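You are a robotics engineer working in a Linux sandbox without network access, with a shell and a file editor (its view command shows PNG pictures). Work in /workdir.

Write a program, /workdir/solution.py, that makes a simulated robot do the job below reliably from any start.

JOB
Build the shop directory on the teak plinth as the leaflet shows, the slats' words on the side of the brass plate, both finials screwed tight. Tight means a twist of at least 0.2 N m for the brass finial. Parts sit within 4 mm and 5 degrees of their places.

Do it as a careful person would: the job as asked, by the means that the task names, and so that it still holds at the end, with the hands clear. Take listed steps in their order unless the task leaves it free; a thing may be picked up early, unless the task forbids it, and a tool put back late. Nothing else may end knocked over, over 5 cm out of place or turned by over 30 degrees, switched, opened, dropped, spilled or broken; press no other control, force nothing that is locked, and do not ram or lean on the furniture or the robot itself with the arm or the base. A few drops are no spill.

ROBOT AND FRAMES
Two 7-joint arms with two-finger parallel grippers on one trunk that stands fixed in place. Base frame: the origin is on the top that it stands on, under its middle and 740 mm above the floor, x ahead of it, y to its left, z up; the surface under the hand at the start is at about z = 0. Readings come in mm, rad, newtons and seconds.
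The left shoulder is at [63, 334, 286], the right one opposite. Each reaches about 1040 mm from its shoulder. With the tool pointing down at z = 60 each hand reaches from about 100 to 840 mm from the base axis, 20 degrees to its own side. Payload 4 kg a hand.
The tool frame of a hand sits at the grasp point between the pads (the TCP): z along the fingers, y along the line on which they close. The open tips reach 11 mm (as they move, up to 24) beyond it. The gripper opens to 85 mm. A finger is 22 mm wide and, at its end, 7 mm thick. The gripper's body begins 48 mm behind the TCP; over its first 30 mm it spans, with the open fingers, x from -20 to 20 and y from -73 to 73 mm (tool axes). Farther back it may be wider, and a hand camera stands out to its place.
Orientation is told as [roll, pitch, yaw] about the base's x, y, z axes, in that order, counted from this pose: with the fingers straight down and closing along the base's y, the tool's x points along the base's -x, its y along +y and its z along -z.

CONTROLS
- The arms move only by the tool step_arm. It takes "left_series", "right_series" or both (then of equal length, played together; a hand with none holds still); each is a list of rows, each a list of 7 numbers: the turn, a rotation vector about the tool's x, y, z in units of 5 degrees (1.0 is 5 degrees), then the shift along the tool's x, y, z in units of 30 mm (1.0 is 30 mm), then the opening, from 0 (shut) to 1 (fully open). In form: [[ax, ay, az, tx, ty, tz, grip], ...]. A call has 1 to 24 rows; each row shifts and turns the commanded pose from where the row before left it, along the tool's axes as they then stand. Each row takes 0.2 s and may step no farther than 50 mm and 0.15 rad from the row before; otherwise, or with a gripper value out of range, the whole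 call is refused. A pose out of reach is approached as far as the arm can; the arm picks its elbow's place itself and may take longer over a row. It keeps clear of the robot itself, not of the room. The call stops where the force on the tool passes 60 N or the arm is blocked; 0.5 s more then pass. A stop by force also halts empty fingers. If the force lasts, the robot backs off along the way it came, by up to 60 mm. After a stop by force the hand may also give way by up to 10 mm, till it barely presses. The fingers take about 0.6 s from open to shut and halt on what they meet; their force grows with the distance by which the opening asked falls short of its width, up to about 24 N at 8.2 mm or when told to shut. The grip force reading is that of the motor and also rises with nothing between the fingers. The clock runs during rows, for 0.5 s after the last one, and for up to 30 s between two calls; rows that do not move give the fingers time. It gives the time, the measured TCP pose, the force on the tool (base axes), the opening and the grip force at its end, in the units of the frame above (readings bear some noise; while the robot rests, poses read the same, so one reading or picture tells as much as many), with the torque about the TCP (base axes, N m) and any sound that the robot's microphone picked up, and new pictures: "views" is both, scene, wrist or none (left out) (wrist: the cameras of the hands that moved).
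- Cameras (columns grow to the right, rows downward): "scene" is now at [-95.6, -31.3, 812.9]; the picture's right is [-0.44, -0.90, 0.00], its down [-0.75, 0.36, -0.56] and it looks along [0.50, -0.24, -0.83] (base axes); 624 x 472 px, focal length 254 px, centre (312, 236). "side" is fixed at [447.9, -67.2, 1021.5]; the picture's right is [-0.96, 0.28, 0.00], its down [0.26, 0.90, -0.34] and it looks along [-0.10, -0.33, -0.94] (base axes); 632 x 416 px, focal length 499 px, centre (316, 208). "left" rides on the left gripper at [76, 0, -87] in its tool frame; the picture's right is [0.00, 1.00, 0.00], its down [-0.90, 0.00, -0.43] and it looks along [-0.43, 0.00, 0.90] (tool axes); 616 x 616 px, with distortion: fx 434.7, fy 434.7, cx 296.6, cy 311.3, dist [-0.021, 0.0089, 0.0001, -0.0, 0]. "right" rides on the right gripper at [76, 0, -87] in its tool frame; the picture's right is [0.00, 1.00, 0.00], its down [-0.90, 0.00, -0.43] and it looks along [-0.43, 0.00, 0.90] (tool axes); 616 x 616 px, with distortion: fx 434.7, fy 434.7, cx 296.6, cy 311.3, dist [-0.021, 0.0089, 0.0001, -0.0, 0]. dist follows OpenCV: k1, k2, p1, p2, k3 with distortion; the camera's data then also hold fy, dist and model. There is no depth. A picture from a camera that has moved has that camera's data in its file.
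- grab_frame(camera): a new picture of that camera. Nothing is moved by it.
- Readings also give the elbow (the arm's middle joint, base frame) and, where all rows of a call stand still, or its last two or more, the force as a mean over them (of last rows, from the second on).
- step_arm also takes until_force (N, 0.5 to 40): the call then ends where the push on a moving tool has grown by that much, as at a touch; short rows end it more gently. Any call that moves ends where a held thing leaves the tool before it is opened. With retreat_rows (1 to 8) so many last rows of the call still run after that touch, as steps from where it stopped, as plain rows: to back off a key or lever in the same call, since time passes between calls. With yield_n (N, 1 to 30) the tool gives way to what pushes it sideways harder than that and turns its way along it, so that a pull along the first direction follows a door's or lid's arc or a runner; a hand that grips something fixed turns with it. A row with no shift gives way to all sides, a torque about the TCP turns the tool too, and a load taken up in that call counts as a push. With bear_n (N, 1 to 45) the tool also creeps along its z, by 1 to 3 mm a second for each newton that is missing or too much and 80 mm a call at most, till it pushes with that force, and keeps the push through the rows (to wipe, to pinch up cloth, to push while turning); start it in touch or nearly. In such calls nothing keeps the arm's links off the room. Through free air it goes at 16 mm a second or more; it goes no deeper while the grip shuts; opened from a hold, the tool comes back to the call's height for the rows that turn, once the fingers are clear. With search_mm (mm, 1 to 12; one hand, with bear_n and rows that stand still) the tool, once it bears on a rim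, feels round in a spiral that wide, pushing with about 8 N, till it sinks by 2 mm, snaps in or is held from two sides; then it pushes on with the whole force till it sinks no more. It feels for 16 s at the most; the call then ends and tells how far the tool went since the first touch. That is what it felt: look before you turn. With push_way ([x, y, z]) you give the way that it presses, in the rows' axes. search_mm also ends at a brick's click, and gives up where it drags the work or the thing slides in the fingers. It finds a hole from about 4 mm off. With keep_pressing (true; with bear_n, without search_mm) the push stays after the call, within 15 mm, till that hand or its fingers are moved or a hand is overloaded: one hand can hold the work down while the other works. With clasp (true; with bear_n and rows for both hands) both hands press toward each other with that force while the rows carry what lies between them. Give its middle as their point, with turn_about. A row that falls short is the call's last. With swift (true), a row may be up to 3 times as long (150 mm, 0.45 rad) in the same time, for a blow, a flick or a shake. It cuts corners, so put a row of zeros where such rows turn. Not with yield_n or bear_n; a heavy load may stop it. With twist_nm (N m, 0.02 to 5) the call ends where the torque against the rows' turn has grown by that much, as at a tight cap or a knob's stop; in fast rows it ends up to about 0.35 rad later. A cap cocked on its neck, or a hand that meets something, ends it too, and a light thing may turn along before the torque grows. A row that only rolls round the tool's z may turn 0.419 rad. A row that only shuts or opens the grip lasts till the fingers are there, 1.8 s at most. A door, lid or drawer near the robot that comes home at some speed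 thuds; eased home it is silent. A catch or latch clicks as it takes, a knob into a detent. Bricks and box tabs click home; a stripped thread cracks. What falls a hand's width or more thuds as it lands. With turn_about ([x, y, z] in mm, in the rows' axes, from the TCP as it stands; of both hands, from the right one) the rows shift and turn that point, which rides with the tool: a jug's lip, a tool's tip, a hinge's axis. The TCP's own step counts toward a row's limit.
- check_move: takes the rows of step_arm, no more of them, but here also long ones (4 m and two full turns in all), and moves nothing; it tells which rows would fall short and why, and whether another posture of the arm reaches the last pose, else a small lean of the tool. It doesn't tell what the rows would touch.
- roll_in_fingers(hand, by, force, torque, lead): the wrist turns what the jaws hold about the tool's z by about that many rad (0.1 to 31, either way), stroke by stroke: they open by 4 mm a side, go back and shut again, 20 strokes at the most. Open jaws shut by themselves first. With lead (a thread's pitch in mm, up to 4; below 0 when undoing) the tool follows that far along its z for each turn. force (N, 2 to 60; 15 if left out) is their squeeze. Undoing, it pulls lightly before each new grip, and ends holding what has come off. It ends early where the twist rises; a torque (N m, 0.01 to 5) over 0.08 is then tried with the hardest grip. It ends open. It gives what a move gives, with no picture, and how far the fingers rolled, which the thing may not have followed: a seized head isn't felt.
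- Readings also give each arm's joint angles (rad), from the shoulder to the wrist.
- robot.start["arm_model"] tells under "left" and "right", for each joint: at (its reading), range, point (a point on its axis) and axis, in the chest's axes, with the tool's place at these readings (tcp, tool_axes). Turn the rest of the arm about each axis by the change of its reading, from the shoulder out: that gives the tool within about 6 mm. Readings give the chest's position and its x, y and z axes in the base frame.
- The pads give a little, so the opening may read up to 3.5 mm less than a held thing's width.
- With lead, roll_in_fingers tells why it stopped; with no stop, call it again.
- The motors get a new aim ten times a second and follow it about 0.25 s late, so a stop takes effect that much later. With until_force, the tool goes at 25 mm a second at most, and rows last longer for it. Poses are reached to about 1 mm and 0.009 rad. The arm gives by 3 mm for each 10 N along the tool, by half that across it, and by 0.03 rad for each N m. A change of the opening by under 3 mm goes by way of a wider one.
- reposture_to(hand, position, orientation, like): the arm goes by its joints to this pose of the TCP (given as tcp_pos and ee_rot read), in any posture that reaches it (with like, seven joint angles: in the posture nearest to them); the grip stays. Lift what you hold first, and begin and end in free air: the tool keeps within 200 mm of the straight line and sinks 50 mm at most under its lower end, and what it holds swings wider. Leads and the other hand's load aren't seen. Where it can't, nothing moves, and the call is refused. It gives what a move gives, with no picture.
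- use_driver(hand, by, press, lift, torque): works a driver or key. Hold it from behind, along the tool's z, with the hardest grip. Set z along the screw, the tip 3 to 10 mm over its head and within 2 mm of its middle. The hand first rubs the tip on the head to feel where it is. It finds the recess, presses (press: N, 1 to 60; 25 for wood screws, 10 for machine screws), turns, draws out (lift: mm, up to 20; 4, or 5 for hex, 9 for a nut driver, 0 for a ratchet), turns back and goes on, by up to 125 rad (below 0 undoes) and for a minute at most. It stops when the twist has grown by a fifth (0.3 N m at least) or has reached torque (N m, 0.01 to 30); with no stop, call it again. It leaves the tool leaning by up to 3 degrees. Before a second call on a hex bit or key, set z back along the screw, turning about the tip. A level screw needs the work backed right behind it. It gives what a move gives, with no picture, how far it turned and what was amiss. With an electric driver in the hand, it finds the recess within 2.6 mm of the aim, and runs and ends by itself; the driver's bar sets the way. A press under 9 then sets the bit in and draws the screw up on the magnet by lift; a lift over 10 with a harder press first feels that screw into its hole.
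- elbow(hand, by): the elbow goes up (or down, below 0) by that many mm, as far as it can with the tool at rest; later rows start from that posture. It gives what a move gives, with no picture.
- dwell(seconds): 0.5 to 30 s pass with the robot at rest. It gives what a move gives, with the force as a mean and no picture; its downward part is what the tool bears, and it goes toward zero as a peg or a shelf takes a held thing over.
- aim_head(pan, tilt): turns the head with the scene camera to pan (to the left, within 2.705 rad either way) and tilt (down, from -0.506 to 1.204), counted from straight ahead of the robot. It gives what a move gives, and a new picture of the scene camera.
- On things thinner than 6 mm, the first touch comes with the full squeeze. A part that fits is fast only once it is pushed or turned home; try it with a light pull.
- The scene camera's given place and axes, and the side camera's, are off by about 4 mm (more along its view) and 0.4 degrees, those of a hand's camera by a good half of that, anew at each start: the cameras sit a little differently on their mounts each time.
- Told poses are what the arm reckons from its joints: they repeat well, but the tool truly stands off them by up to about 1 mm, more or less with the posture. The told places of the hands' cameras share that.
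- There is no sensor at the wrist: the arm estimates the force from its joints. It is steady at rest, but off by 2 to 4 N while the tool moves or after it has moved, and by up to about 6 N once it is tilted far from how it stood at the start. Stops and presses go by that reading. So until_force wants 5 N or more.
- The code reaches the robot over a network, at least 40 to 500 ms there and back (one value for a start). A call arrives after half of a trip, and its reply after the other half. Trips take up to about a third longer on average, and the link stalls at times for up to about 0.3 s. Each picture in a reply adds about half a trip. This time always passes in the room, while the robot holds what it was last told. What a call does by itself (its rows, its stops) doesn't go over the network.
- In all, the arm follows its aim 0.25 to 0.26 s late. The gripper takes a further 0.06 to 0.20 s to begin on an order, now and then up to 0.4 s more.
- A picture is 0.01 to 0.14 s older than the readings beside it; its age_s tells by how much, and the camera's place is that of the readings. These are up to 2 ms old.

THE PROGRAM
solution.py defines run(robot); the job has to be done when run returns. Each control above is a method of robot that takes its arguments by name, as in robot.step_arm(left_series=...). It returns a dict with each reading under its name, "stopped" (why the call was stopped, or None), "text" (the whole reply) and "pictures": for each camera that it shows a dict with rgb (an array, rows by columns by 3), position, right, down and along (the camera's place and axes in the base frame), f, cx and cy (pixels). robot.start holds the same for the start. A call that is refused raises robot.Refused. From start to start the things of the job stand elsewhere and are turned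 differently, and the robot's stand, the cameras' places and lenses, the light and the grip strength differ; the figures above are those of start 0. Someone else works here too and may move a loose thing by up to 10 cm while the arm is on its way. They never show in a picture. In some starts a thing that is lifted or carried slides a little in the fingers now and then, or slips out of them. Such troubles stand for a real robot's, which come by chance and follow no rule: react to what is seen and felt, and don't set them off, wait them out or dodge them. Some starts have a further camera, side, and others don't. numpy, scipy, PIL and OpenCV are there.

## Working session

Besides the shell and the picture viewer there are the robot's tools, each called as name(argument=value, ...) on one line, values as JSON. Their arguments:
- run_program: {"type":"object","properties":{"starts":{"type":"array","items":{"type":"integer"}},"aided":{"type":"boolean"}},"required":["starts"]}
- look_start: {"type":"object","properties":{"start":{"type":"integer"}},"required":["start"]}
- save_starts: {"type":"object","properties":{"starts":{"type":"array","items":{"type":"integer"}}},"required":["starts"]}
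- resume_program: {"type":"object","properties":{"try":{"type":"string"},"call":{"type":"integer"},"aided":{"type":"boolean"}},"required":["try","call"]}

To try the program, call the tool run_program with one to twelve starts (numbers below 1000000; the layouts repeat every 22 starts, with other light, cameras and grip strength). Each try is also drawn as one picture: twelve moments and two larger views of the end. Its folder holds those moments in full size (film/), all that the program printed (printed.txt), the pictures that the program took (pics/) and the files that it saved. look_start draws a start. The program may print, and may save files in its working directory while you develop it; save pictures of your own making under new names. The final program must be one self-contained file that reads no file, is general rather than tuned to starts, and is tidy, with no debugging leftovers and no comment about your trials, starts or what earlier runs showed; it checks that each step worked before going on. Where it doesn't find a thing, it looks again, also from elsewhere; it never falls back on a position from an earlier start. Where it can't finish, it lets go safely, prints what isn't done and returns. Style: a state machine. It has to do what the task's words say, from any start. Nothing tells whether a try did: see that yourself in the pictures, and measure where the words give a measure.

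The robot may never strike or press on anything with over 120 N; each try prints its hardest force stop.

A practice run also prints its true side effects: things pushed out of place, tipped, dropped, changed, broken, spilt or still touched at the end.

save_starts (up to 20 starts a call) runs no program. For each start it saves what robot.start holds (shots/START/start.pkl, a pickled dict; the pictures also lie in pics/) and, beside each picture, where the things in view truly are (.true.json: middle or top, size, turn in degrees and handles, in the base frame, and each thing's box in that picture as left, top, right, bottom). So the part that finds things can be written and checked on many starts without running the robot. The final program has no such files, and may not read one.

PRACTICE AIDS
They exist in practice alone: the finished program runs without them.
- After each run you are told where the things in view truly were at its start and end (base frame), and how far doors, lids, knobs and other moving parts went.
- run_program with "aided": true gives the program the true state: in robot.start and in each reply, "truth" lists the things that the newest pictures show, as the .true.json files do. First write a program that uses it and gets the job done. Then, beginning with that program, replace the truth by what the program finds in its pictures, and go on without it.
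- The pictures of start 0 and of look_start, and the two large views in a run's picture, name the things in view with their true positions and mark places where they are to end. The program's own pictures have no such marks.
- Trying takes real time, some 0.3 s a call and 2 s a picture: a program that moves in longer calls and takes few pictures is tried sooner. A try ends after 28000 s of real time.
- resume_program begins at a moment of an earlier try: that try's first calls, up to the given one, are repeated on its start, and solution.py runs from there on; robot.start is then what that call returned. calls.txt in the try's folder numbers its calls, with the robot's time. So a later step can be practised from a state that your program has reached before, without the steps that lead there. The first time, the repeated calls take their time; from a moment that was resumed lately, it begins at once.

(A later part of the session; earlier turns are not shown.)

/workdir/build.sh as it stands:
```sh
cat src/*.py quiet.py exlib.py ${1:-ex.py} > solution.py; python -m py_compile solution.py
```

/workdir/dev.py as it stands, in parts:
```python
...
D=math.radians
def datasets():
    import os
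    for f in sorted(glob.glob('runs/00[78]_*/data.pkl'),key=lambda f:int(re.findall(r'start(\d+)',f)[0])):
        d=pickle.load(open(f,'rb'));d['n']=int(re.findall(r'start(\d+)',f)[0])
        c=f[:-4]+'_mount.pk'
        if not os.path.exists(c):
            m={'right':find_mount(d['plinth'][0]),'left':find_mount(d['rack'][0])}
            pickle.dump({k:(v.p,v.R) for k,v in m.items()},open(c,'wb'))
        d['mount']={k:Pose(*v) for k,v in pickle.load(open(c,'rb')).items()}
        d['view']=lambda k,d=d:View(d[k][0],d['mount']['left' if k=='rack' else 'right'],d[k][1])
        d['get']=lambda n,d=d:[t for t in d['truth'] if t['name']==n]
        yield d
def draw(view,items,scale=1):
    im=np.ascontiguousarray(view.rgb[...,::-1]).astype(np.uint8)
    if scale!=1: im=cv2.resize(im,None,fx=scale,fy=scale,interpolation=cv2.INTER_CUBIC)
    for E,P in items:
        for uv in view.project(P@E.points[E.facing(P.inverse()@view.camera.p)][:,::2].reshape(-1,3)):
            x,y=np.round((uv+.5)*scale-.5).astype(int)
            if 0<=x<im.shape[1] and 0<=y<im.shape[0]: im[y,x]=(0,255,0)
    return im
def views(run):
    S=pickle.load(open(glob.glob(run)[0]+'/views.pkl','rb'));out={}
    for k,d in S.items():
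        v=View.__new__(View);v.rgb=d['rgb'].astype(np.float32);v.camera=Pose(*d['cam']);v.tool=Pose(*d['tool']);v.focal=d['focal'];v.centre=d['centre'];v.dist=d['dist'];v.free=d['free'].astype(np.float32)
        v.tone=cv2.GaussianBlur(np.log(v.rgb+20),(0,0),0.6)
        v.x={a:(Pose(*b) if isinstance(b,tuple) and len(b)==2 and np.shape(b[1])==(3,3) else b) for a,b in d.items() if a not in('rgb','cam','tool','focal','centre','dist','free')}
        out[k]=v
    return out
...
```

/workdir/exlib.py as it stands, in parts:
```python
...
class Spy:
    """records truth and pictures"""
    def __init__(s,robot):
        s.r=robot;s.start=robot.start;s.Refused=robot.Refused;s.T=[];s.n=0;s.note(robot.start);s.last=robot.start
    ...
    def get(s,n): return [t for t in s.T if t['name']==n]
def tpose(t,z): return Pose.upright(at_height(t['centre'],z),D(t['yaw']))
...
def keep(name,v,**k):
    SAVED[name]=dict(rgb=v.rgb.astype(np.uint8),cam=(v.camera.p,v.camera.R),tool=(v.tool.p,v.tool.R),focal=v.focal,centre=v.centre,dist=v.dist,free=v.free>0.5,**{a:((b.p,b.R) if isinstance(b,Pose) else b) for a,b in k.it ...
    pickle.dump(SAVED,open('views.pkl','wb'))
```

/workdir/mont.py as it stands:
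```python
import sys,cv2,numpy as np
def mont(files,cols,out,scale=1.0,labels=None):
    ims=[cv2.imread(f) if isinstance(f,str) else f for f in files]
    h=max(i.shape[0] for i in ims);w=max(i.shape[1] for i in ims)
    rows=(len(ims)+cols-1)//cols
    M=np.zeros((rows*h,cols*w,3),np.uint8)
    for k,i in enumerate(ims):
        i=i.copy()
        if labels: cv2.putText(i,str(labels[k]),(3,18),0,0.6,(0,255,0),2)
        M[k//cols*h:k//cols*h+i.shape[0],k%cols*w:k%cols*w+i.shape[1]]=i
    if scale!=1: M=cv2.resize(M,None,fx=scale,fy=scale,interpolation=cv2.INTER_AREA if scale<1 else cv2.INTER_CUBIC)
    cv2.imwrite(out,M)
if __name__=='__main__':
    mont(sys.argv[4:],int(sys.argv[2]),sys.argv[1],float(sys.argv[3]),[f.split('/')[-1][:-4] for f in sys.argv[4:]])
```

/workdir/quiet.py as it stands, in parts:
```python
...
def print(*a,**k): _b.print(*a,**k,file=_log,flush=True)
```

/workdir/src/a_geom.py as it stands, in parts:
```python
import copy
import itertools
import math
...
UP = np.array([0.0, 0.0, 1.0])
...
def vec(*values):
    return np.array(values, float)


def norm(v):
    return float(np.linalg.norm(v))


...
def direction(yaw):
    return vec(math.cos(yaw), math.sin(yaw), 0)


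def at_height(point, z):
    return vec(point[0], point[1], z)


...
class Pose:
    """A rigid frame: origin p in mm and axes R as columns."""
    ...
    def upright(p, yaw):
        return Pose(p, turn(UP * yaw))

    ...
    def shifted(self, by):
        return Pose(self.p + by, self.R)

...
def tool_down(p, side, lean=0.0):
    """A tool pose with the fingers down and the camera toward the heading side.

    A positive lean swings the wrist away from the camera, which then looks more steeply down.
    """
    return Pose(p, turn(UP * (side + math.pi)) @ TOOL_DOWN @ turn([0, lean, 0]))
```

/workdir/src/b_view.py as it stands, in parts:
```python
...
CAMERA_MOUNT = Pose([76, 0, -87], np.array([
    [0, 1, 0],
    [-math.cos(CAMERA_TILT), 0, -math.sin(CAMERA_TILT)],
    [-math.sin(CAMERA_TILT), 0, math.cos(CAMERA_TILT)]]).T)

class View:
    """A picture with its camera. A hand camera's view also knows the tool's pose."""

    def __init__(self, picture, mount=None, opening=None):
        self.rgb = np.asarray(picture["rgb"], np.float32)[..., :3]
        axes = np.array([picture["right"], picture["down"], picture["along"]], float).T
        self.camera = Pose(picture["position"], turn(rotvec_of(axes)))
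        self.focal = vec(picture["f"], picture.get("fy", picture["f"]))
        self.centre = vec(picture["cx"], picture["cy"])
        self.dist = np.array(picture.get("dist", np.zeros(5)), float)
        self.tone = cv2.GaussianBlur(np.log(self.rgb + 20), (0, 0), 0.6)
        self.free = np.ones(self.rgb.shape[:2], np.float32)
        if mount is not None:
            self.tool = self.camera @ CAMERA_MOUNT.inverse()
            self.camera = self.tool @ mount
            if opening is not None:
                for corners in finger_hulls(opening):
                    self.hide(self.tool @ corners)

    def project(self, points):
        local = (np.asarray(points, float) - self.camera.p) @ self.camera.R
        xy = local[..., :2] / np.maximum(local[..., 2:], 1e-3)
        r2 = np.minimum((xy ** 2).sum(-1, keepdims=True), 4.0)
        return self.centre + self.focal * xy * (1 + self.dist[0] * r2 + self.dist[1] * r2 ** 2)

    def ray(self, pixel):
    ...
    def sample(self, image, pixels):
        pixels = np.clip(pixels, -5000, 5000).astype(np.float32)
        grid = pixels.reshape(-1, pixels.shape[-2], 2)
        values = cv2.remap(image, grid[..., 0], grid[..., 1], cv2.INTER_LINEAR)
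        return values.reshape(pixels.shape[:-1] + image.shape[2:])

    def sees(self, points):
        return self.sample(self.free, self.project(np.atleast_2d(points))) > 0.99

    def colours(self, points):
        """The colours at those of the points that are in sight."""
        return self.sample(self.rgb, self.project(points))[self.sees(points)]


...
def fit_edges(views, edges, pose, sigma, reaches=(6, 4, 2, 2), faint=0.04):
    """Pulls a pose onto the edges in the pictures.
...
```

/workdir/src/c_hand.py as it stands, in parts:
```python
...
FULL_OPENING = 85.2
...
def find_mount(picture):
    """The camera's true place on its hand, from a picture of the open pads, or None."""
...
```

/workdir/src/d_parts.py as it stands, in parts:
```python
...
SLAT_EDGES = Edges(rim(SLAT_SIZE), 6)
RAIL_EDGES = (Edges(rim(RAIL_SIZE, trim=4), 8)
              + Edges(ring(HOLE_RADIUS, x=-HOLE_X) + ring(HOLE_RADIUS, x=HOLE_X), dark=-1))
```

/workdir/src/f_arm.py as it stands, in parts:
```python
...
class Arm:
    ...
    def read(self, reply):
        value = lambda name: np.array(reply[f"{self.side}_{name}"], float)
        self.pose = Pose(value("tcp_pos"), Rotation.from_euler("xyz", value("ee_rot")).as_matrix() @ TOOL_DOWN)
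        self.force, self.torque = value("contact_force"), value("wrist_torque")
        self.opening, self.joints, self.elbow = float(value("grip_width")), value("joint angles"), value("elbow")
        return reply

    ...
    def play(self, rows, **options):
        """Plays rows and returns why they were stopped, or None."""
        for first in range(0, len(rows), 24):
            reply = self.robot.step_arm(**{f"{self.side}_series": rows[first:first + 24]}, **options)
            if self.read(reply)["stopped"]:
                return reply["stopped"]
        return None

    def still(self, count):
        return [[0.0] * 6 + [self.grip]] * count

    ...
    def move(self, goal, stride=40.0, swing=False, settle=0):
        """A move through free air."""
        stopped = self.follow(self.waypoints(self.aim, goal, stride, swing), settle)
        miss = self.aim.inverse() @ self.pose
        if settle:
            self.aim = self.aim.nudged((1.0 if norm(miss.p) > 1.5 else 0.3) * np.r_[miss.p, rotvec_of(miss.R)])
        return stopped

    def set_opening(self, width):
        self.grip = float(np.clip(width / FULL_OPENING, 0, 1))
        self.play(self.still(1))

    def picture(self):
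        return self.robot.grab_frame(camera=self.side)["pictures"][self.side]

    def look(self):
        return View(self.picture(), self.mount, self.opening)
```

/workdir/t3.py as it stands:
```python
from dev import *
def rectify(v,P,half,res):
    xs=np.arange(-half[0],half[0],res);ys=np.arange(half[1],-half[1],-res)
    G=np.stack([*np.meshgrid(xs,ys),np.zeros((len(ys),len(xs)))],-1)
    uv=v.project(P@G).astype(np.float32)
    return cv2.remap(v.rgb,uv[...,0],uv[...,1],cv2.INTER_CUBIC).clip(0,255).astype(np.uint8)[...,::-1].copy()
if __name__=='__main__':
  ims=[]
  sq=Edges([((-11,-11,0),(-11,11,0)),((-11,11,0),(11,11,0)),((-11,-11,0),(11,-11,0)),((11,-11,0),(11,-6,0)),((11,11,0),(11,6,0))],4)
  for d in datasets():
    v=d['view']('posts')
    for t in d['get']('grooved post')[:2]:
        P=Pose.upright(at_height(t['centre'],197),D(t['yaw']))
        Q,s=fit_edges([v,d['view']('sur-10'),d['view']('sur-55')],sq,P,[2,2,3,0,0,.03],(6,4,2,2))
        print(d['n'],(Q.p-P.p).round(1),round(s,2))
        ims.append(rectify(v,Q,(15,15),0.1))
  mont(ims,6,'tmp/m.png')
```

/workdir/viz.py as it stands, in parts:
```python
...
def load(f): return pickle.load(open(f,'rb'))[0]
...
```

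```bash
cd /workdir && cp ex.py ex_railfin.py
cat > t6.py <<'E'
from dev import *
rows={}
def feat(c,t): 
    l=np.log(c+8)-np.log(t+8);return np.stack([l[...,0]-l[...,1],l[...,2]-l[...,1],l[...,1]],-1)
def grid(P,a,b,n=12): return P@np.array([(x,y,0) for x in np.linspace(-a,a,n) for y in np.linspace(-b,b,n)])
for d in datasets():
    T=lambda t,z:Pose.upright(at_height(t['centre'],z),D(t['yaw']))
    pl=T(d['get']('teak plinth')[0],39)
    sl=[T(t,34) for t in d['get']('name slat')];sl.sort(key=lambda p:p.p@p.R[:,1])
    line=[]
    for k in('sur-100','sur-55','sur-10','plinth','plinth90','plinth-90','posts','rack'):
        v=d['view'](k)
        px=v.rgb[v.free>0];L=np.log(px+8);m=(L[:,0]-L[:,1]>0.2)&(L[:,1]-L[:,2]>0.1)
        if m.mean()<0.15: continue
        t=np.median(px[m],0);line.append(t.astype(int))
        def add(n,pts):
            c=v.colours(pts)
            if len(c)>len(pts)*.7: rows.setdefault(n,[]).append(feat(np.median(c,0),t))
        add('plinth',grid(pl,50,45));add('rail',grid(T(d['get']('top rail')[0],14),70,10))
        for f in d['get']('brass finial'): add('finial',grid(T(f,18),7,7))
        for f in d['get']('grooved post'): add('post',T(f,194)@np.array([(x,y,0) for x in(-8,-4,0,7) for y in(-8,8)]))
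        if k=='rack':
            for c,s in zip('yellow red blue white black green'.split(),sl): add(c,grid(fit_edges([v],SLAT_EDGES,s,[2,1.5,.5,0,0,.02],(4,3,2))[0],60,1))
        for f in d['get']('slat holder'): add('pine',T(f,8)@np.array([(x,y,0) for x in(-40,-20,0,20,40) for y in(-84,-42,0,42,84)]))
    print(d['n'],*line)
for n,r in rows.items():
    r=np.array(r);print(n.ljust(7),len(r),'min',r.min(0),'med',np.median(r,0),'max',r.max(0))
E
python t6.py
```

```text
0 [150 110  79] [151 110  80] [149 108  77] [141 102  74] [146 106  77] [152 112  81] [177 132  93]
1 [137  98  70] [125  89  63] [106  73  49] [130  93  66] [117  82  58] [115  82  58] [141 101  72] [124  89  62]
2 [104  75  55] [106  77  58] [115  83  60] [102  74  54] [111  80  58] [106  77  57]
3 [130  95  69] [122  89  65] [136 100  72] [126  92  68] [130  95  69] [121  88  64] [162 116  80]
5 [156 112  81] [142 102  74] [152 109  80] [143 102  75] [142 102  75] [143 103  74] [126  89  59]
7 [148 112  75] [170 117  78] [154 103  69] [183 125  83] [171 116  78] [170 117  77] [162 109  71] [194 132  87]
9 [139  96  66] [144 100  70] [150 104  72] [133  91  63] [134  93  64] [138  95  66] [143 104  73]
11 [163 118  80] [150 108  74] [133  96  66] [145 104  73] [146 105  74] [145 104  70] [160 112  76]
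12 [182 130  97] [156 112  83] [158 112  83] [145 103  76] [154 110  83] [172 124  91] [162 111  77]
14 [162 114  78] [153 108  73] [138  95  65] [140  97  66] [135  94  65] [139  96  65] [160 113  77] [180 125  84]
17 [104  71  47] [101  70  48] [99 67 45] [105  72  49] [96 66 45] [95 66 45] [116  80  52]
19 [125  90  68] [141 102  79] [114  82  61] [133  95  72] [139 100  76] [121  87  65] [139 101  76] [134 100  74]
rail    24 min [-0.13  0.06 -0.38] med [-0.04  0.13 -0.11] max [0.03 0.23 0.13]
finial  91 min [-0.09 -0.88 -0.07] med [-0.04 -0.77  0.17] max [ 0.01 -0.48  0.31]
plinth  46 min [-0.11  0.06 -0.23] med [-0.04  0.11 -0.06] max [0.02 0.2  0.16]
post    49 min [-0.37  0.23  0.34] med [-0.3   0.3   0.74] max [-0.26  0.36  1.  ]
pine    14 min [-0.09 -0.07 -0.18] med [-0.07 -0.02  0.01] max [-0.06 -0.    0.09]
yellow  11 min [-0.26 -1.11  0.52] med [-0.17 -0.53  0.57] max [-0.1  -0.22  0.72]
red     11 min [ 0.08  0.14 -0.64] med [0.24 0.28 0.  ] max [0.86 0.31 0.29]
blue    11 min [-0.69  0.52 -0.14] med [-0.44  0.6   0.08] max [-0.37  0.8   0.17]
white   11 min [-0.35  0.26  0.59] med [-0.28  0.28  0.71] max [-0.27  0.37  0.78]
black   11 min [-0.28  0.29 -0.54] med [-0.26  0.31 -0.34] max [-0.23  0.33  0.24]
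green   11 min [-0.91 -0.11  0.16] med [-0.85 -0.07  0.24] max [-0.46  0.16  0.53]
```

```bash
cd /workdir && cat > t7.py <<'E'
from dev import *
ims=[]
for d in datasets():
  if d['n'] in(1,7,17):
    for k in('sur-55' if d['n']!=1 else 'sur-100','rack'):
        v=d['view'](k)
        L=np.log(cv2.GaussianBlur(v.rgb,(0,0),1.2)+4);F=np.stack([L[...,0]-L[...,1],L[...,2]-L[...,1],L[...,1]],-1)
        m=(np.hypot(F[...,0]-.32,F[...,1]+.32)<.12)&(v.free>0);F-=np.median(F[m],0)
        ims.append(v.rgb[...,::-1].astype(np.uint8))
        ims.append(np.clip(128+np.stack([F[...,1]*700,F[...,2]*0,F[...,0]*700],-1),0,255).astype(np.uint8))
mont(ims,4,'tmp/m.png',0.7)
E
python t7.py
```

```text
(no output)
```

View /workdir/tmp/m.png

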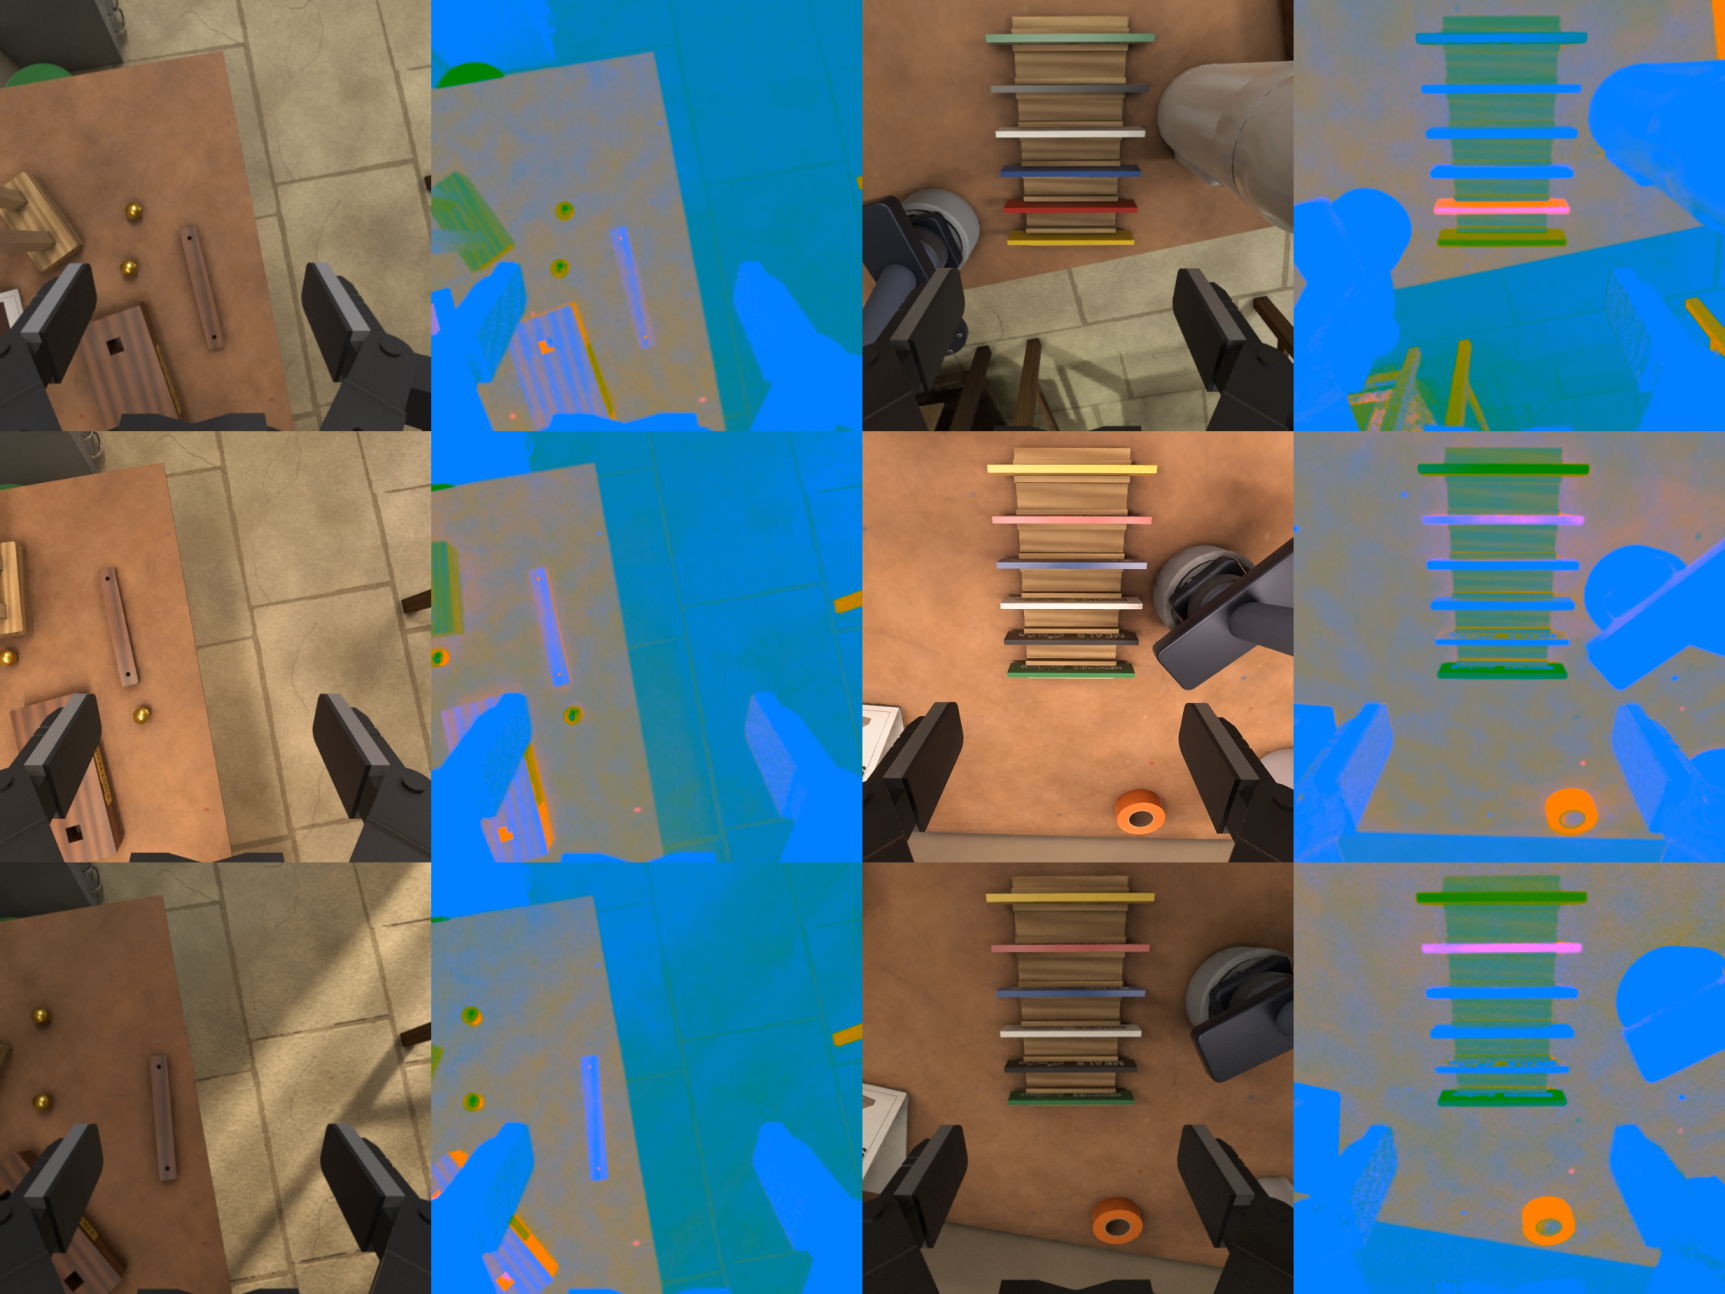

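```bash
cd /workdir
python - <<'E'
s=open('/workdir/src/b_view.py').read()
s=s.replace('''

class View:''','''
TABLE_HUE = vec(0.31, -0.32)


def above(value, edge, blur=0.03):
    return np.clip((value - edge) / (2 * blur) + 0.5, 0, 1)


def colour_maps(rgb, free):
    """How much each pixel looks like each colour, from 0 to 1. The table serves as the grey card."""
    level = np.log(cv2.GaussianBlur(rgb, (0, 0), 0.9) + 4)
    hue = level[..., [0, 2]] - level[..., 1:2] - TABLE_HUE.astype(np.float32)
    bins = np.arange(-0.125, 0.13, 0.01)
    counts = cv2.GaussianBlur(np.histogram2d(*hue[free > 0].T, (bins, bins))[0], (0, 0), 1.5)
    if counts.sum() > 0.1 * free.sum():
        hue -= (bins[list(np.unravel_index(counts.argmax(), counts.shape))] + 0.005).astype(np.float32)
    bare = 1 - above(np.linalg.norm(hue, axis=2), 0.06, 0.015)
    light = level[..., 1] - np.median(level[..., 1][bare * free >= min(0.5, (bare * free).max())])
    red, blue = hue[..., 0] + TABLE_HUE[0], hue[..., 1] + TABLE_HUE[1]
    grey = 1 - above(np.hypot(red - 0.02, blue), 0.15)
    maps = {
        "bare": bare,
        "grey": grey,
        "white": grey * above(light, 0.1, 0.2),
        "black": grey * (1 - above(light, 0.35, 0.1)),
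        "red": above(red, 0.36) * above(blue, -0.2),
        "yellow": above(-blue, 0.45) * (1 - above(red, 0.3)),
        "green": above(-red, 0.1) * (1 - above(blue, 0.0)),
        "blue": above(blue, 0.13) * (1 - above(red, 0.05)),
        "brass": above(-blue - 0.6 * red, 0.38, 0.05) * above(red, 0.05),
        "teak": np.maximum(above(blue, -0.27) * above(-blue, 0.04) * above(red, 0.16) * (1 - above(red, 0.38)),
                           above(red, 0.42) * above(-blue, 0.25) * above(-light, 0.4, 0.1)),
        "light": light,
    }
    return {name: np.asarray(image, np.float32) for name, image in maps.items()}


class View:''')
s=s.replace('''    def project(self, points):''','''    @functools.cached_property
    def maps(self):
        return colour_maps(self.rgb, self.free)

    def project(self, points):''')
s=s.replace('''    def sees(self, points):
        return self.sample(self.free, self.project(np.atleast_2d(points))) > 0.99

    def colours(self, points):
        """The colours at those of the points that are in sight."""
        return self.sample(self.rgb, self.project(points))[self.sees(points)]
''','''    def read(self, colour, points):
        """A colour map's values at points in the room, and which of these are in sight."""
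        pixels = self.project(points)
        return self.sample(self.maps[colour], pixels), self.sample(self.free, pixels) > 0.99
''')
s=s.replace('''        return self.centre + self.focal * xy * (1 + self.dist[0] * r2 + self.dist[1] * r2 ** 2)
''','''        pixels = self.centre + self.focal * xy * (1 + self.dist[0] * r2 + self.dist[1] * r2 ** 2)
        return pixels
''') if False else s
open('/workdir/src/b_view.py','w').write(s)
s=open('/workdir/src/a_geom.py').read()
s=s.replace("import itertools","import functools\nimport itertools")
open('/workdir/src/a_geom.py','w').write(s)
E
cat > t8.py <<'E'
from t3 import *
ims=[]
cols=dict(bare=(60,60,60),teak=(30,70,150),white=(255,255,255),black=(120,0,120),red=(0,0,255),yellow=(0,255,255),green=(0,255,0),blue=(255,0,0),brass=(0,160,255))
def paint(v):
    im=np.zeros(v.rgb.shape,np.float32)
    for k,c in cols.items():
        m=v.maps[k][...,None];im=im*(1-m)+m*np.array(c)
    return im.astype(np.uint8)
if __name__=='__main__':
  for d in datasets():
    if d['n'] in(0,2,7,14,17,19):
        for k in('sur-55' if d['n'] not in(1,14,19) else 'sur-100','rack'): ims.append(paint(d['view'](k)))
  mont(ims,4,'tmp/m.png',0.7)
E
python t8.py
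```

```text
(no output)
```

View /workdir/tmp/m.png

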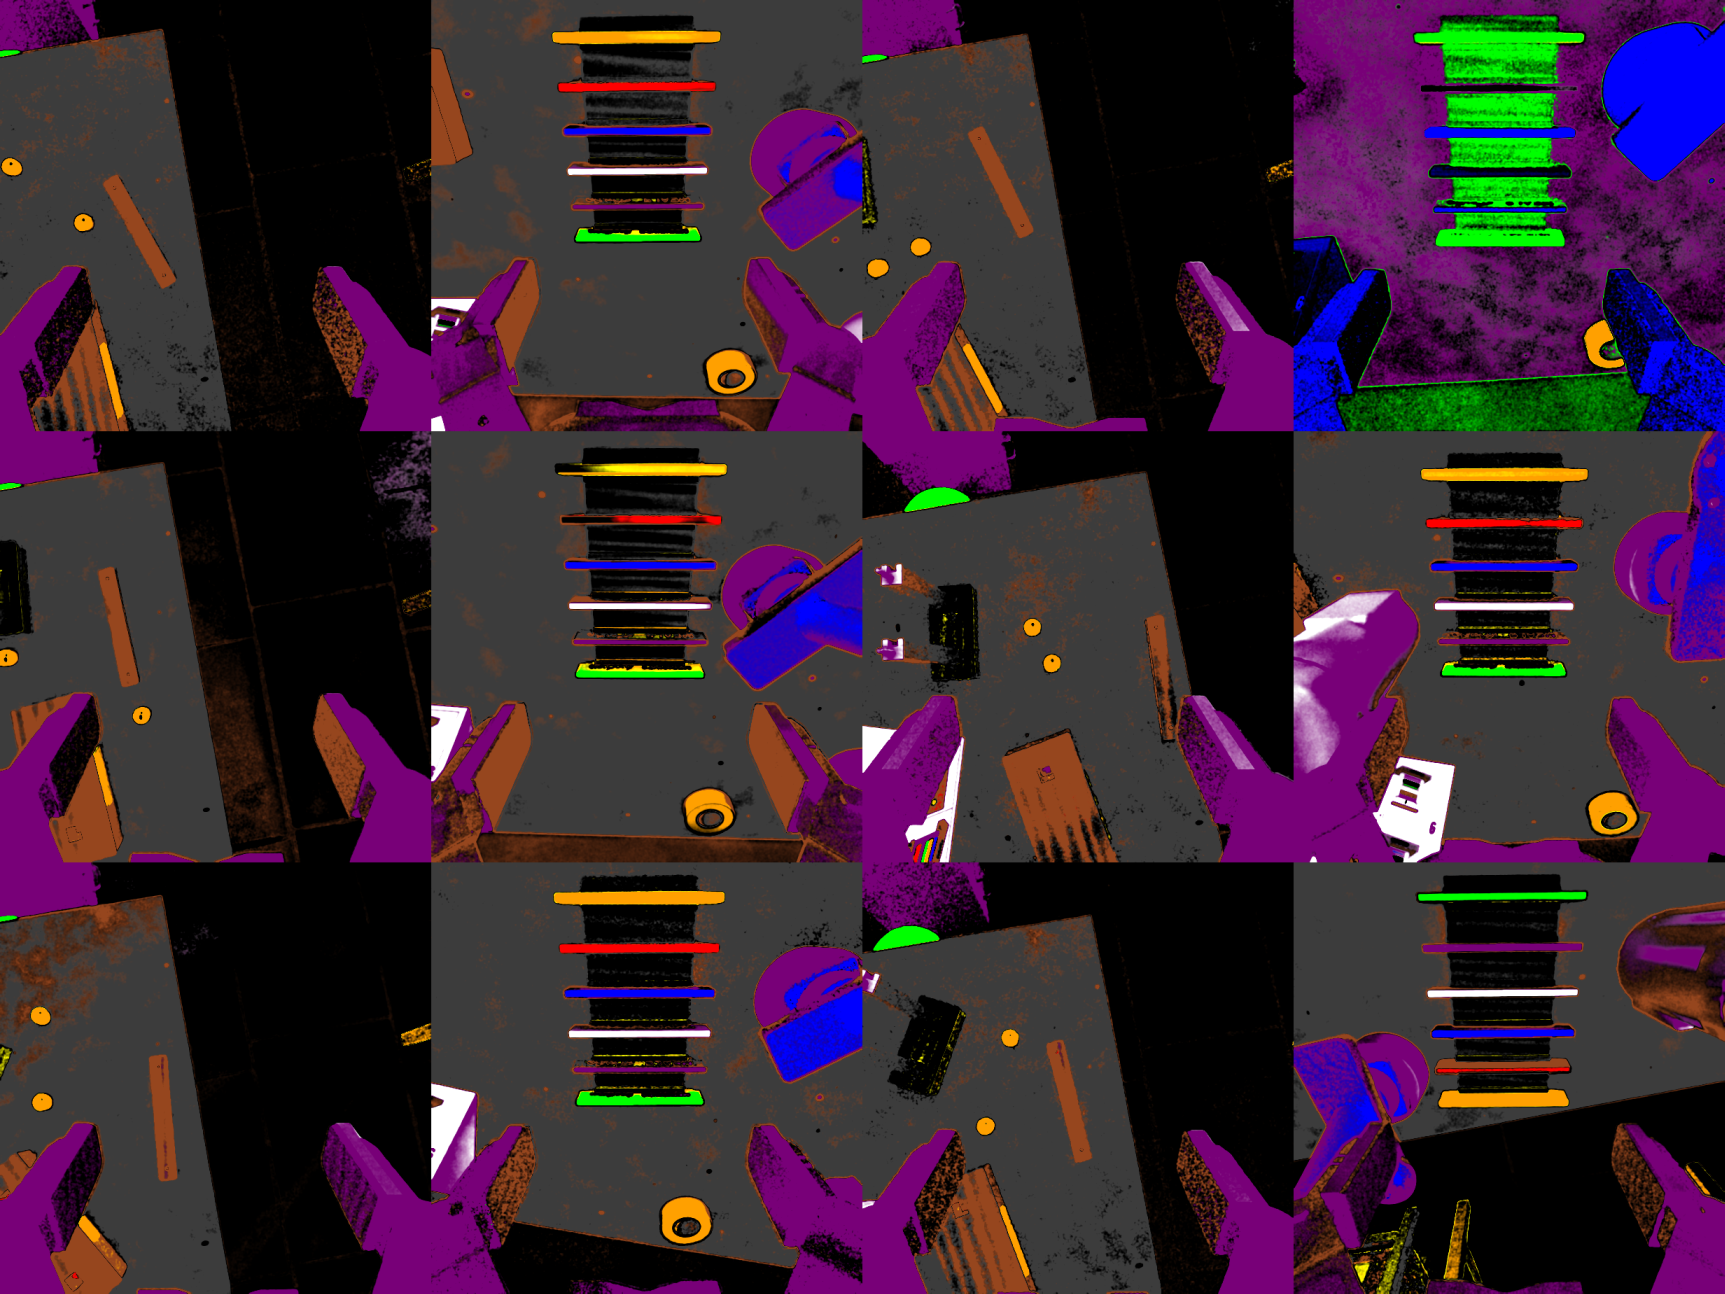

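```bash
cd /workdir && cat > t9.py <<'E'
from dev import *
def hue(c): l=np.log(c+4);return l[...,[0,2]]-l[...,1:2]
for d in datasets():
    T=lambda t,z:Pose.upright(at_height(t['centre'],z),D(t['yaw']))
    out=[]
    for k in('posts','rack'):
        v=d['view'](k);b=cv2.GaussianBlur(v.rgb,(0,0),.9);h=hue(b);bins=np.arange(-1,1,.01)
        c=cv2.GaussianBlur(np.histogram2d(*h[v.free>0].T,(bins,bins))[0],(0,0),1.5);m=bins[list(np.unravel_index(c.argmax(),c.shape))]+.005
        pts=np.array([(11,s*46.5,z) for s in(-1,1) for z in np.linspace(-22,2,12)]);f=v.sample(b,v.project(v.tool@pts))
        if k=='rack':
            sl=[T(t,34) for t in d['get']('name slat')];sl.sort(key=lambda p:p.p@p.R[:,1]);w=v.sample(b,v.project(fit_edges([v],SLAT_EDGES,sl[3],[2,1.5,.5,0,0,.02],(4,3,2))[0]@np.array([(x,0,0) for x in range(-60,60,10)])))
        else: w=v.sample(b,v.project(T(d['get']('grooved post')[0],194)@np.array([(x,y,0) for x in(-8,-4,0,7) for y in(-8,8)])))
        out+=[m,'fing',np.median(hue(f),0),int(np.median(f)),'white',np.median(hue(w),0),'|']
    print(d['n'],*out)
for s in range(24):
    st=pickle.load(open('shots/%d/start.pkl'%s,'rb'));o=[]
    for k in('left','right'):
        v=View(st['pictures'][k],CAMERA_MOUNT,85);h=hue(cv2.GaussianBlur(v.rgb,(0,0),.9));bins=np.arange(-1,1,.01)
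        c=cv2.GaussianBlur(np.histogram2d(*h[v.free>0].T,(bins,bins))[0],(0,0),1.5);o.append(bins[list(np.unravel_index(c.argmax(),c.shape))]+.005)
    print(*o,end=' ')
E
python t9.py
```

```text
0 [ 0.31 -0.3 ] fing [0.01 0.02] 126 white [ 0.01 -0.02] | [ 0.29 -0.33] fing [ 0.09 -0.07] 114 white [ 0. -0.] |
1 [ 0.33 -0.32] fing [ 0.02 -0.01] 119 white [ 0.05 -0.06] | [ 0.33 -0.33] fing [ 0.11 -0.1 ] 77 white [ 0.03 -0.07] |
2 [ 0.31 -0.28] fing [-0.    0.05] 83 white [ 0.02 -0.03] | [-0.02 -0.13] fing [-0.28  0.14] 88 white [-0.3   0.12] |
3 [ 0.31 -0.3 ] fing [-0.01  0.02] 89 white [-0.02 -0.  ] | [ 0.33 -0.35] fing [ 0.09 -0.08] 80 white [ 0.   -0.02] |
5 [ 0.32 -0.3 ] fing [0.01 0.  ] 97 white [-0.  0.] | [ 0.36 -0.38] fing [ 0.17 -0.17] 48 white [ 0.04 -0.06] |
7 [ 0.4 -0.4] fing [ 0.09 -0.08] 104 white [ 0.   -0.03] | [ 0.39 -0.38] fing [ 0.18 -0.14] 69 white [ 0.03 -0.04] |
9 [ 0.37 -0.35] fing [ 0.06 -0.02] 96 white [ 0.01 -0.03] | [ 0.32 -0.32] fing [ 0.09 -0.03] 83 white [ 0.02 -0.05] |
11 [ 0.33 -0.37] fing [ 0.04 -0.07] 108 white [ 0.01 -0.03] | [ 0.36 -0.37] fing [ 0.17 -0.12] 78 white [ 0.06 -0.08] |
12 [ 0.33 -0.29] fing [0.05 0.01] 141 white [0. 0.] | [ 0.38 -0.34] fing [ 0.19 -0.09] 82 white [ 0.08 -0.06] |
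14 [ 0.35 -0.37] fing [ 0.05 -0.05] 144 white [ 0.05 -0.06] | [ 0.36 -0.38] fing [ 0.1  -0.09] 129 white [ 0. -0.] |
17 [ 0.34 -0.35] fing [ 0.02 -0.03] 71 white [ 0.04 -0.04] | [ 0.38 -0.39] fing [ 0.12 -0.11] 64 white [ 0.06 -0.1 ] |
19 [ 0.31 -0.26] fing [-0.    0.06] 124 white [ 0.03 -0.  ] | [ 0.29 -0.27] fing [ 0.09 -0.04] 82 white [ 0.   -0.01] |
[ 0.29 -0.32] [ 0.3  -0.31] [ 0.34 -0.35] [ 0.07 -0.07] [-0.02 -0.12] [ 0.32 -0.29] [ 0.33 -0.34] [ 0.3 -0.3] [ 0.34 -0.29] [ 0.34 -0.29] [ 0.09 -0.09] [ 0.33 -0.31] [ 0.06 -0.05] [ 0.28 -0.29] [ 0.25 -0.26] [ 0.39 -0.4 ] [ 0.39 -0.35] [ 0.38 -0.38] [ 0.03 -0.02] [ 0.36 -0.35] [ 0.02 -0.03] [ 0.29 -0.24] [ 0.08 -0.08] [ 0.31 -0.37] [ 0.12 -0.06] [ 0.32 -0.29] [-0. -0.] [ 0.26 -0.24] [ 0.36 -0.37] [ 0.07 -0.08] [ 0.32 -0.27] [ 0.3  -0.24] [ 0.34 -0.34] [ 0.33 -0.32] [ 0.37 -0.38] [ 0.38 -0.38] [ 0.4 -0.4] [ 0.36 -0.39] [ 0.29 -0.28] [ 0.06 -0.02] [ 0.05 -0.07] [ 0.34 -0.34] [ 0.08 -0.09] [ 0.34 -0.39] [ 0.46 -0.36] [ 0.36 -0.31] [ 0.33 -0.31] [ 0.04 -0.  ] 
```

```bash
cd /workdir && cat > t10.py <<'E'
from dev import *
V=views('runs/014*');print(V.keys())
ims=[]
for k in('fin-1','fingrip-1','finheld-1','findone-1','held','hover'):
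    ims.append(draw(V[k],[(RAIL_EDGES,V[k].x['rail'])] if 'rail' in V[k].x else []))
mont(ims,3,'tmp/m.png')
E
python t10.py
```

```text
dict_keys(['tops', 'rail', 'held', 'hover', 'in', 'down', 'fin-1', 'fingrip-1', 'finheld-1', 'findone-1', 'fin1', 'fingrip1', 'finheld1', 'findone1'])
```

View /workdir/tmp/m.png

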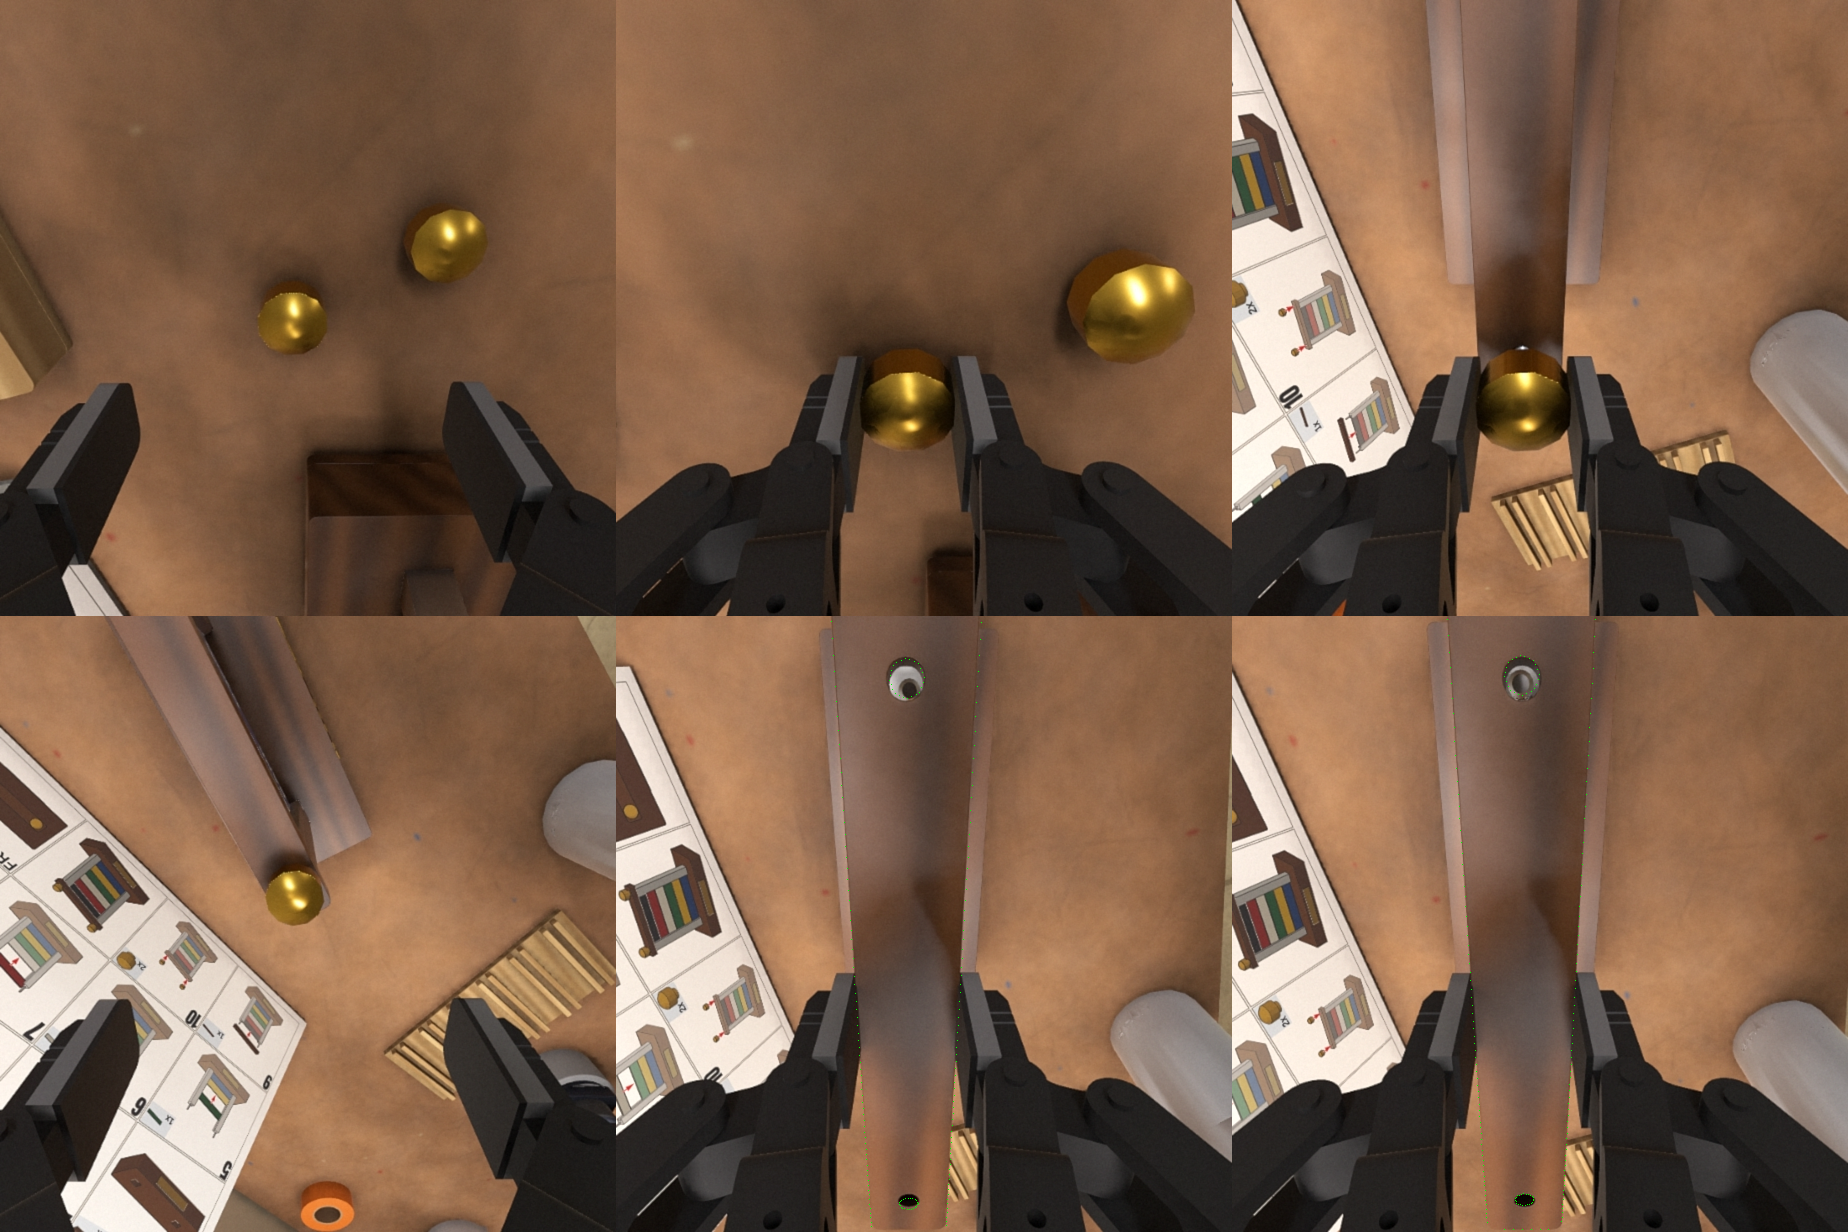

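```bash
cd /workdir && python - <<'E'
s=open('/workdir/src/b_view.py').read()
s=s.replace('''def colour_maps(rgb, free):
    """How much each pixel looks like each colour, from 0 to 1. The table serves as the grey card."""
    level = np.log(cv2.GaussianBlur(rgb, (0, 0), 0.9) + 4)
    hue = level[..., [0, 2]] - level[..., 1:2] - TABLE_HUE.astype(np.float32)
    bins = np.arange(-0.125, 0.13, 0.01)
    counts = cv2.GaussianBlur(np.histogram2d(*hue[free > 0].T, (bins, bins))[0], (0, 0), 1.5)
    if counts.sum() > 0.1 * free.sum():
        hue -= (bins[list(np.unravel_index(counts.argmax(), counts.shape))] + 0.005).astype(np.float32)
''','''def hue_and_level(rgb):
    """The logarithms of red and blue against green, and of green itself."""
    level = np.log(cv2.GaussianBlur(rgb, (0, 0), 0.9) + 4)
    return level[..., [0, 2]] - level[..., 1:2], level[..., 1]


def commonest_hue(hues, guess, reach):
    bins = np.arange(-reach, reach + 0.005, 0.01)
    counts = cv2.GaussianBlur(np.histogram2d(*(hues - guess).T, (bins, bins))[0], (0, 0), 1.5)
    if counts.sum() < 0.08 * len(hues):
        return guess
    return guess + bins[list(np.unravel_index(counts.argmax(), counts.shape))] + 0.005


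def colour_maps(rgb, free, table_hue):
    """How much each pixel looks like each colour, from 0 to 1. The table serves as the grey card."""
    hue, level = hue_and_level(rgb)
    hue = hue - commonest_hue(hue[free > 0], table_hue, 0.04)
''')
s=s.replace("light = level[..., 1] - np.median(level[..., 1][bare * free >= min(0.5, (bare * free).max())])","light = level - np.median(level[bare * free >= min(0.5, (bare * free).max())])")
s=s.replace('''    def __init__(self, picture, mount=None, opening=None):''','''    def __init__(self, picture, mount=None, opening=None, table_hue=TABLE_HUE):
        self.table_hue = table_hue''')
s=s.replace("colour_maps(self.rgb, self.free)","colour_maps(self.rgb, self.free, self.table_hue)")
open('/workdir/src/b_view.py','w').write(s)
s=open('/workdir/src/c_hand.py').read()
s+='''def find_table_hue(pictures, mount):
    """The table's hue as this camera renders it. The grey fingers tell roughly where to expect it."""
    views = [View(picture, mount, FULL_OPENING) for picture in pictures]
    hues = [hue_and_level(view.rgb)[0] for view in views]
    pad_sides = np.array([(11, y, z) for y in (-46.5, 46.5) for z in range(-22, 3, 2)])
    grey = np.median([view.sample(hue, view.project(view.tool @ pad_sides)) for view, hue in zip(views, hues)], (0, 1))
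    return commonest_hue(np.concatenate([hue[view.free > 0] for view, hue in zip(views, hues)]),
                         grey + vec(0.27, -0.28), 0.13)


'''
open('/workdir/src/c_hand.py','w').write(s)
s=open('/workdir/exlib.py').read()
s=s.replace("free=v.free>0.5,","free=v.free>0.5,table_hue=v.table_hue,")
open('/workdir/exlib.py','w').write(s)
s=open('/workdir/dev.py').read()
s=s.replace("v.tone=cv2","v.table_hue=d.get('table_hue',TABLE_HUE);v.tone=cv2")
s=s.replace("d['view']=lambda k,d=d:View(d[k][0],d['mount']['left' if k=='rack' else 'right'],d[k][1])","d['hue']={'left':find_table_hue([d['rack'][0]],d['mount']['left']),'right':find_table_hue([d[k][0] for k in('sur-100','sur-55','sur-10')],d['mount']['right'])}\n        d['view']=lambda k,d=d:View(d[k][0],d['mount']['left' if k=='rack' else 'right'],d[k][1],d['hue']['left' if k=='rack' else 'right'])")
open('/workdir/dev.py','w').write(s)
E
cat > ex.py <<'E'
def run(robot):
    robot=Spy(robot)
    R=Arm(robot,'right')
    def up(a,z,**k): a.move(a.aim.shifted(UP*(z-a.aim.p[2])),**k)
    up(R,400)
    fs=robot.get('brass finial');f=min(fs,key=lambda t:t['centre'][0]);other=max(fs,key=lambda t:t['centre'][0]);p=np.array(f['centre'])
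    spot=vec(280,-230,0);side=-D(45)
    R.move(tool_down(at_height(p,330),side),swing=True);R.move(tool_down(at_height(p,100),side),settle=1)
    R.mount=find_mount(R.picture())
    def find():
        global F
        r=robot.grab_frame(camera='scene');c=[t for t in r['truth'] if t['name']=='brass finial' and norm(np.array(t['centre'])-other['centre'])>10]
        return c[0] if c else None
    for k in range(9):
        R.set_opening(50);R.move(tool_down(at_height(p,26.5),side),settle=1,stride=25);R.set_opening(0)
        if R.opening<10: print('empty')
        if k==0: up(R,120)
        R.move(tool_down(at_height(spot,(60,130,260)[k%3]),side,0.3*(k%2)),swing=True,stride=25)
        R.set_opening(86);R.play(R.still(8));R.move(tool_down(at_height(spot,330),side),settle=1);R.look()
        c=[t for t in robot.last['truth'] if t['name']=='brass finial' and norm(np.array(t['centre'])-other['centre'])>10]
        if not c: print('gone');return
        f=c[0];print(k,{a:f[a] for a in('centre','size','yaw','tilt','foot_top_z')});p=np.array(f['centre'])
        R.move(tool_down(at_height(p,70)-direction(side)*50,side),settle=1,swing=True);keep('top%d'%k,R.look(),f=tpose(f,12))
        R.move(tool_down(at_height(p,45),side,-D(25)),settle=1);keep('obl%d'%k,R.look(),f=tpose(f,12))
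        R.move(tool_down(at_height(p,70),side))
E
sh build.sh; python - <<'E'
from dev import *
for d in datasets(): print(d['hue'],end='')
E
```

```text
{'left': array([ 0.29, -0.34]), 'right': array([ 0.31, -0.31])}{'left': array([ 0.32, -0.34]), 'right': array([ 0.33, -0.33])}{'left': array([-0.02, -0.14]), 'right': array([ 0.31, -0.29])}{'left': array([ 0.33, -0.36]), 'right': array([ 0.3, -0.3])}{'left': array([ 0.35, -0.38]), 'right': array([ 0.32, -0.31])}{'left': array([ 0.38, -0.38]), 'right': array([ 0.39, -0.41])}{'left': array([ 0.32, -0.34]), 'right': array([ 0.36, -0.35])}{'left': array([ 0.35, -0.38]), 'right': array([ 0.32, -0.37])}{'left': array([ 0.37, -0.35]), 'right': array([ 0.32, -0.29])}{'left': array([ 0.36, -0.38]), 'right': array([ 0.34, -0.37])}{'left': array([ 0.37, -0.39]), 'right': array([ 0.17, -0.33])}{'left': array([ 0.28, -0.27]), 'right': array([ 0.32, -0.28])}
```

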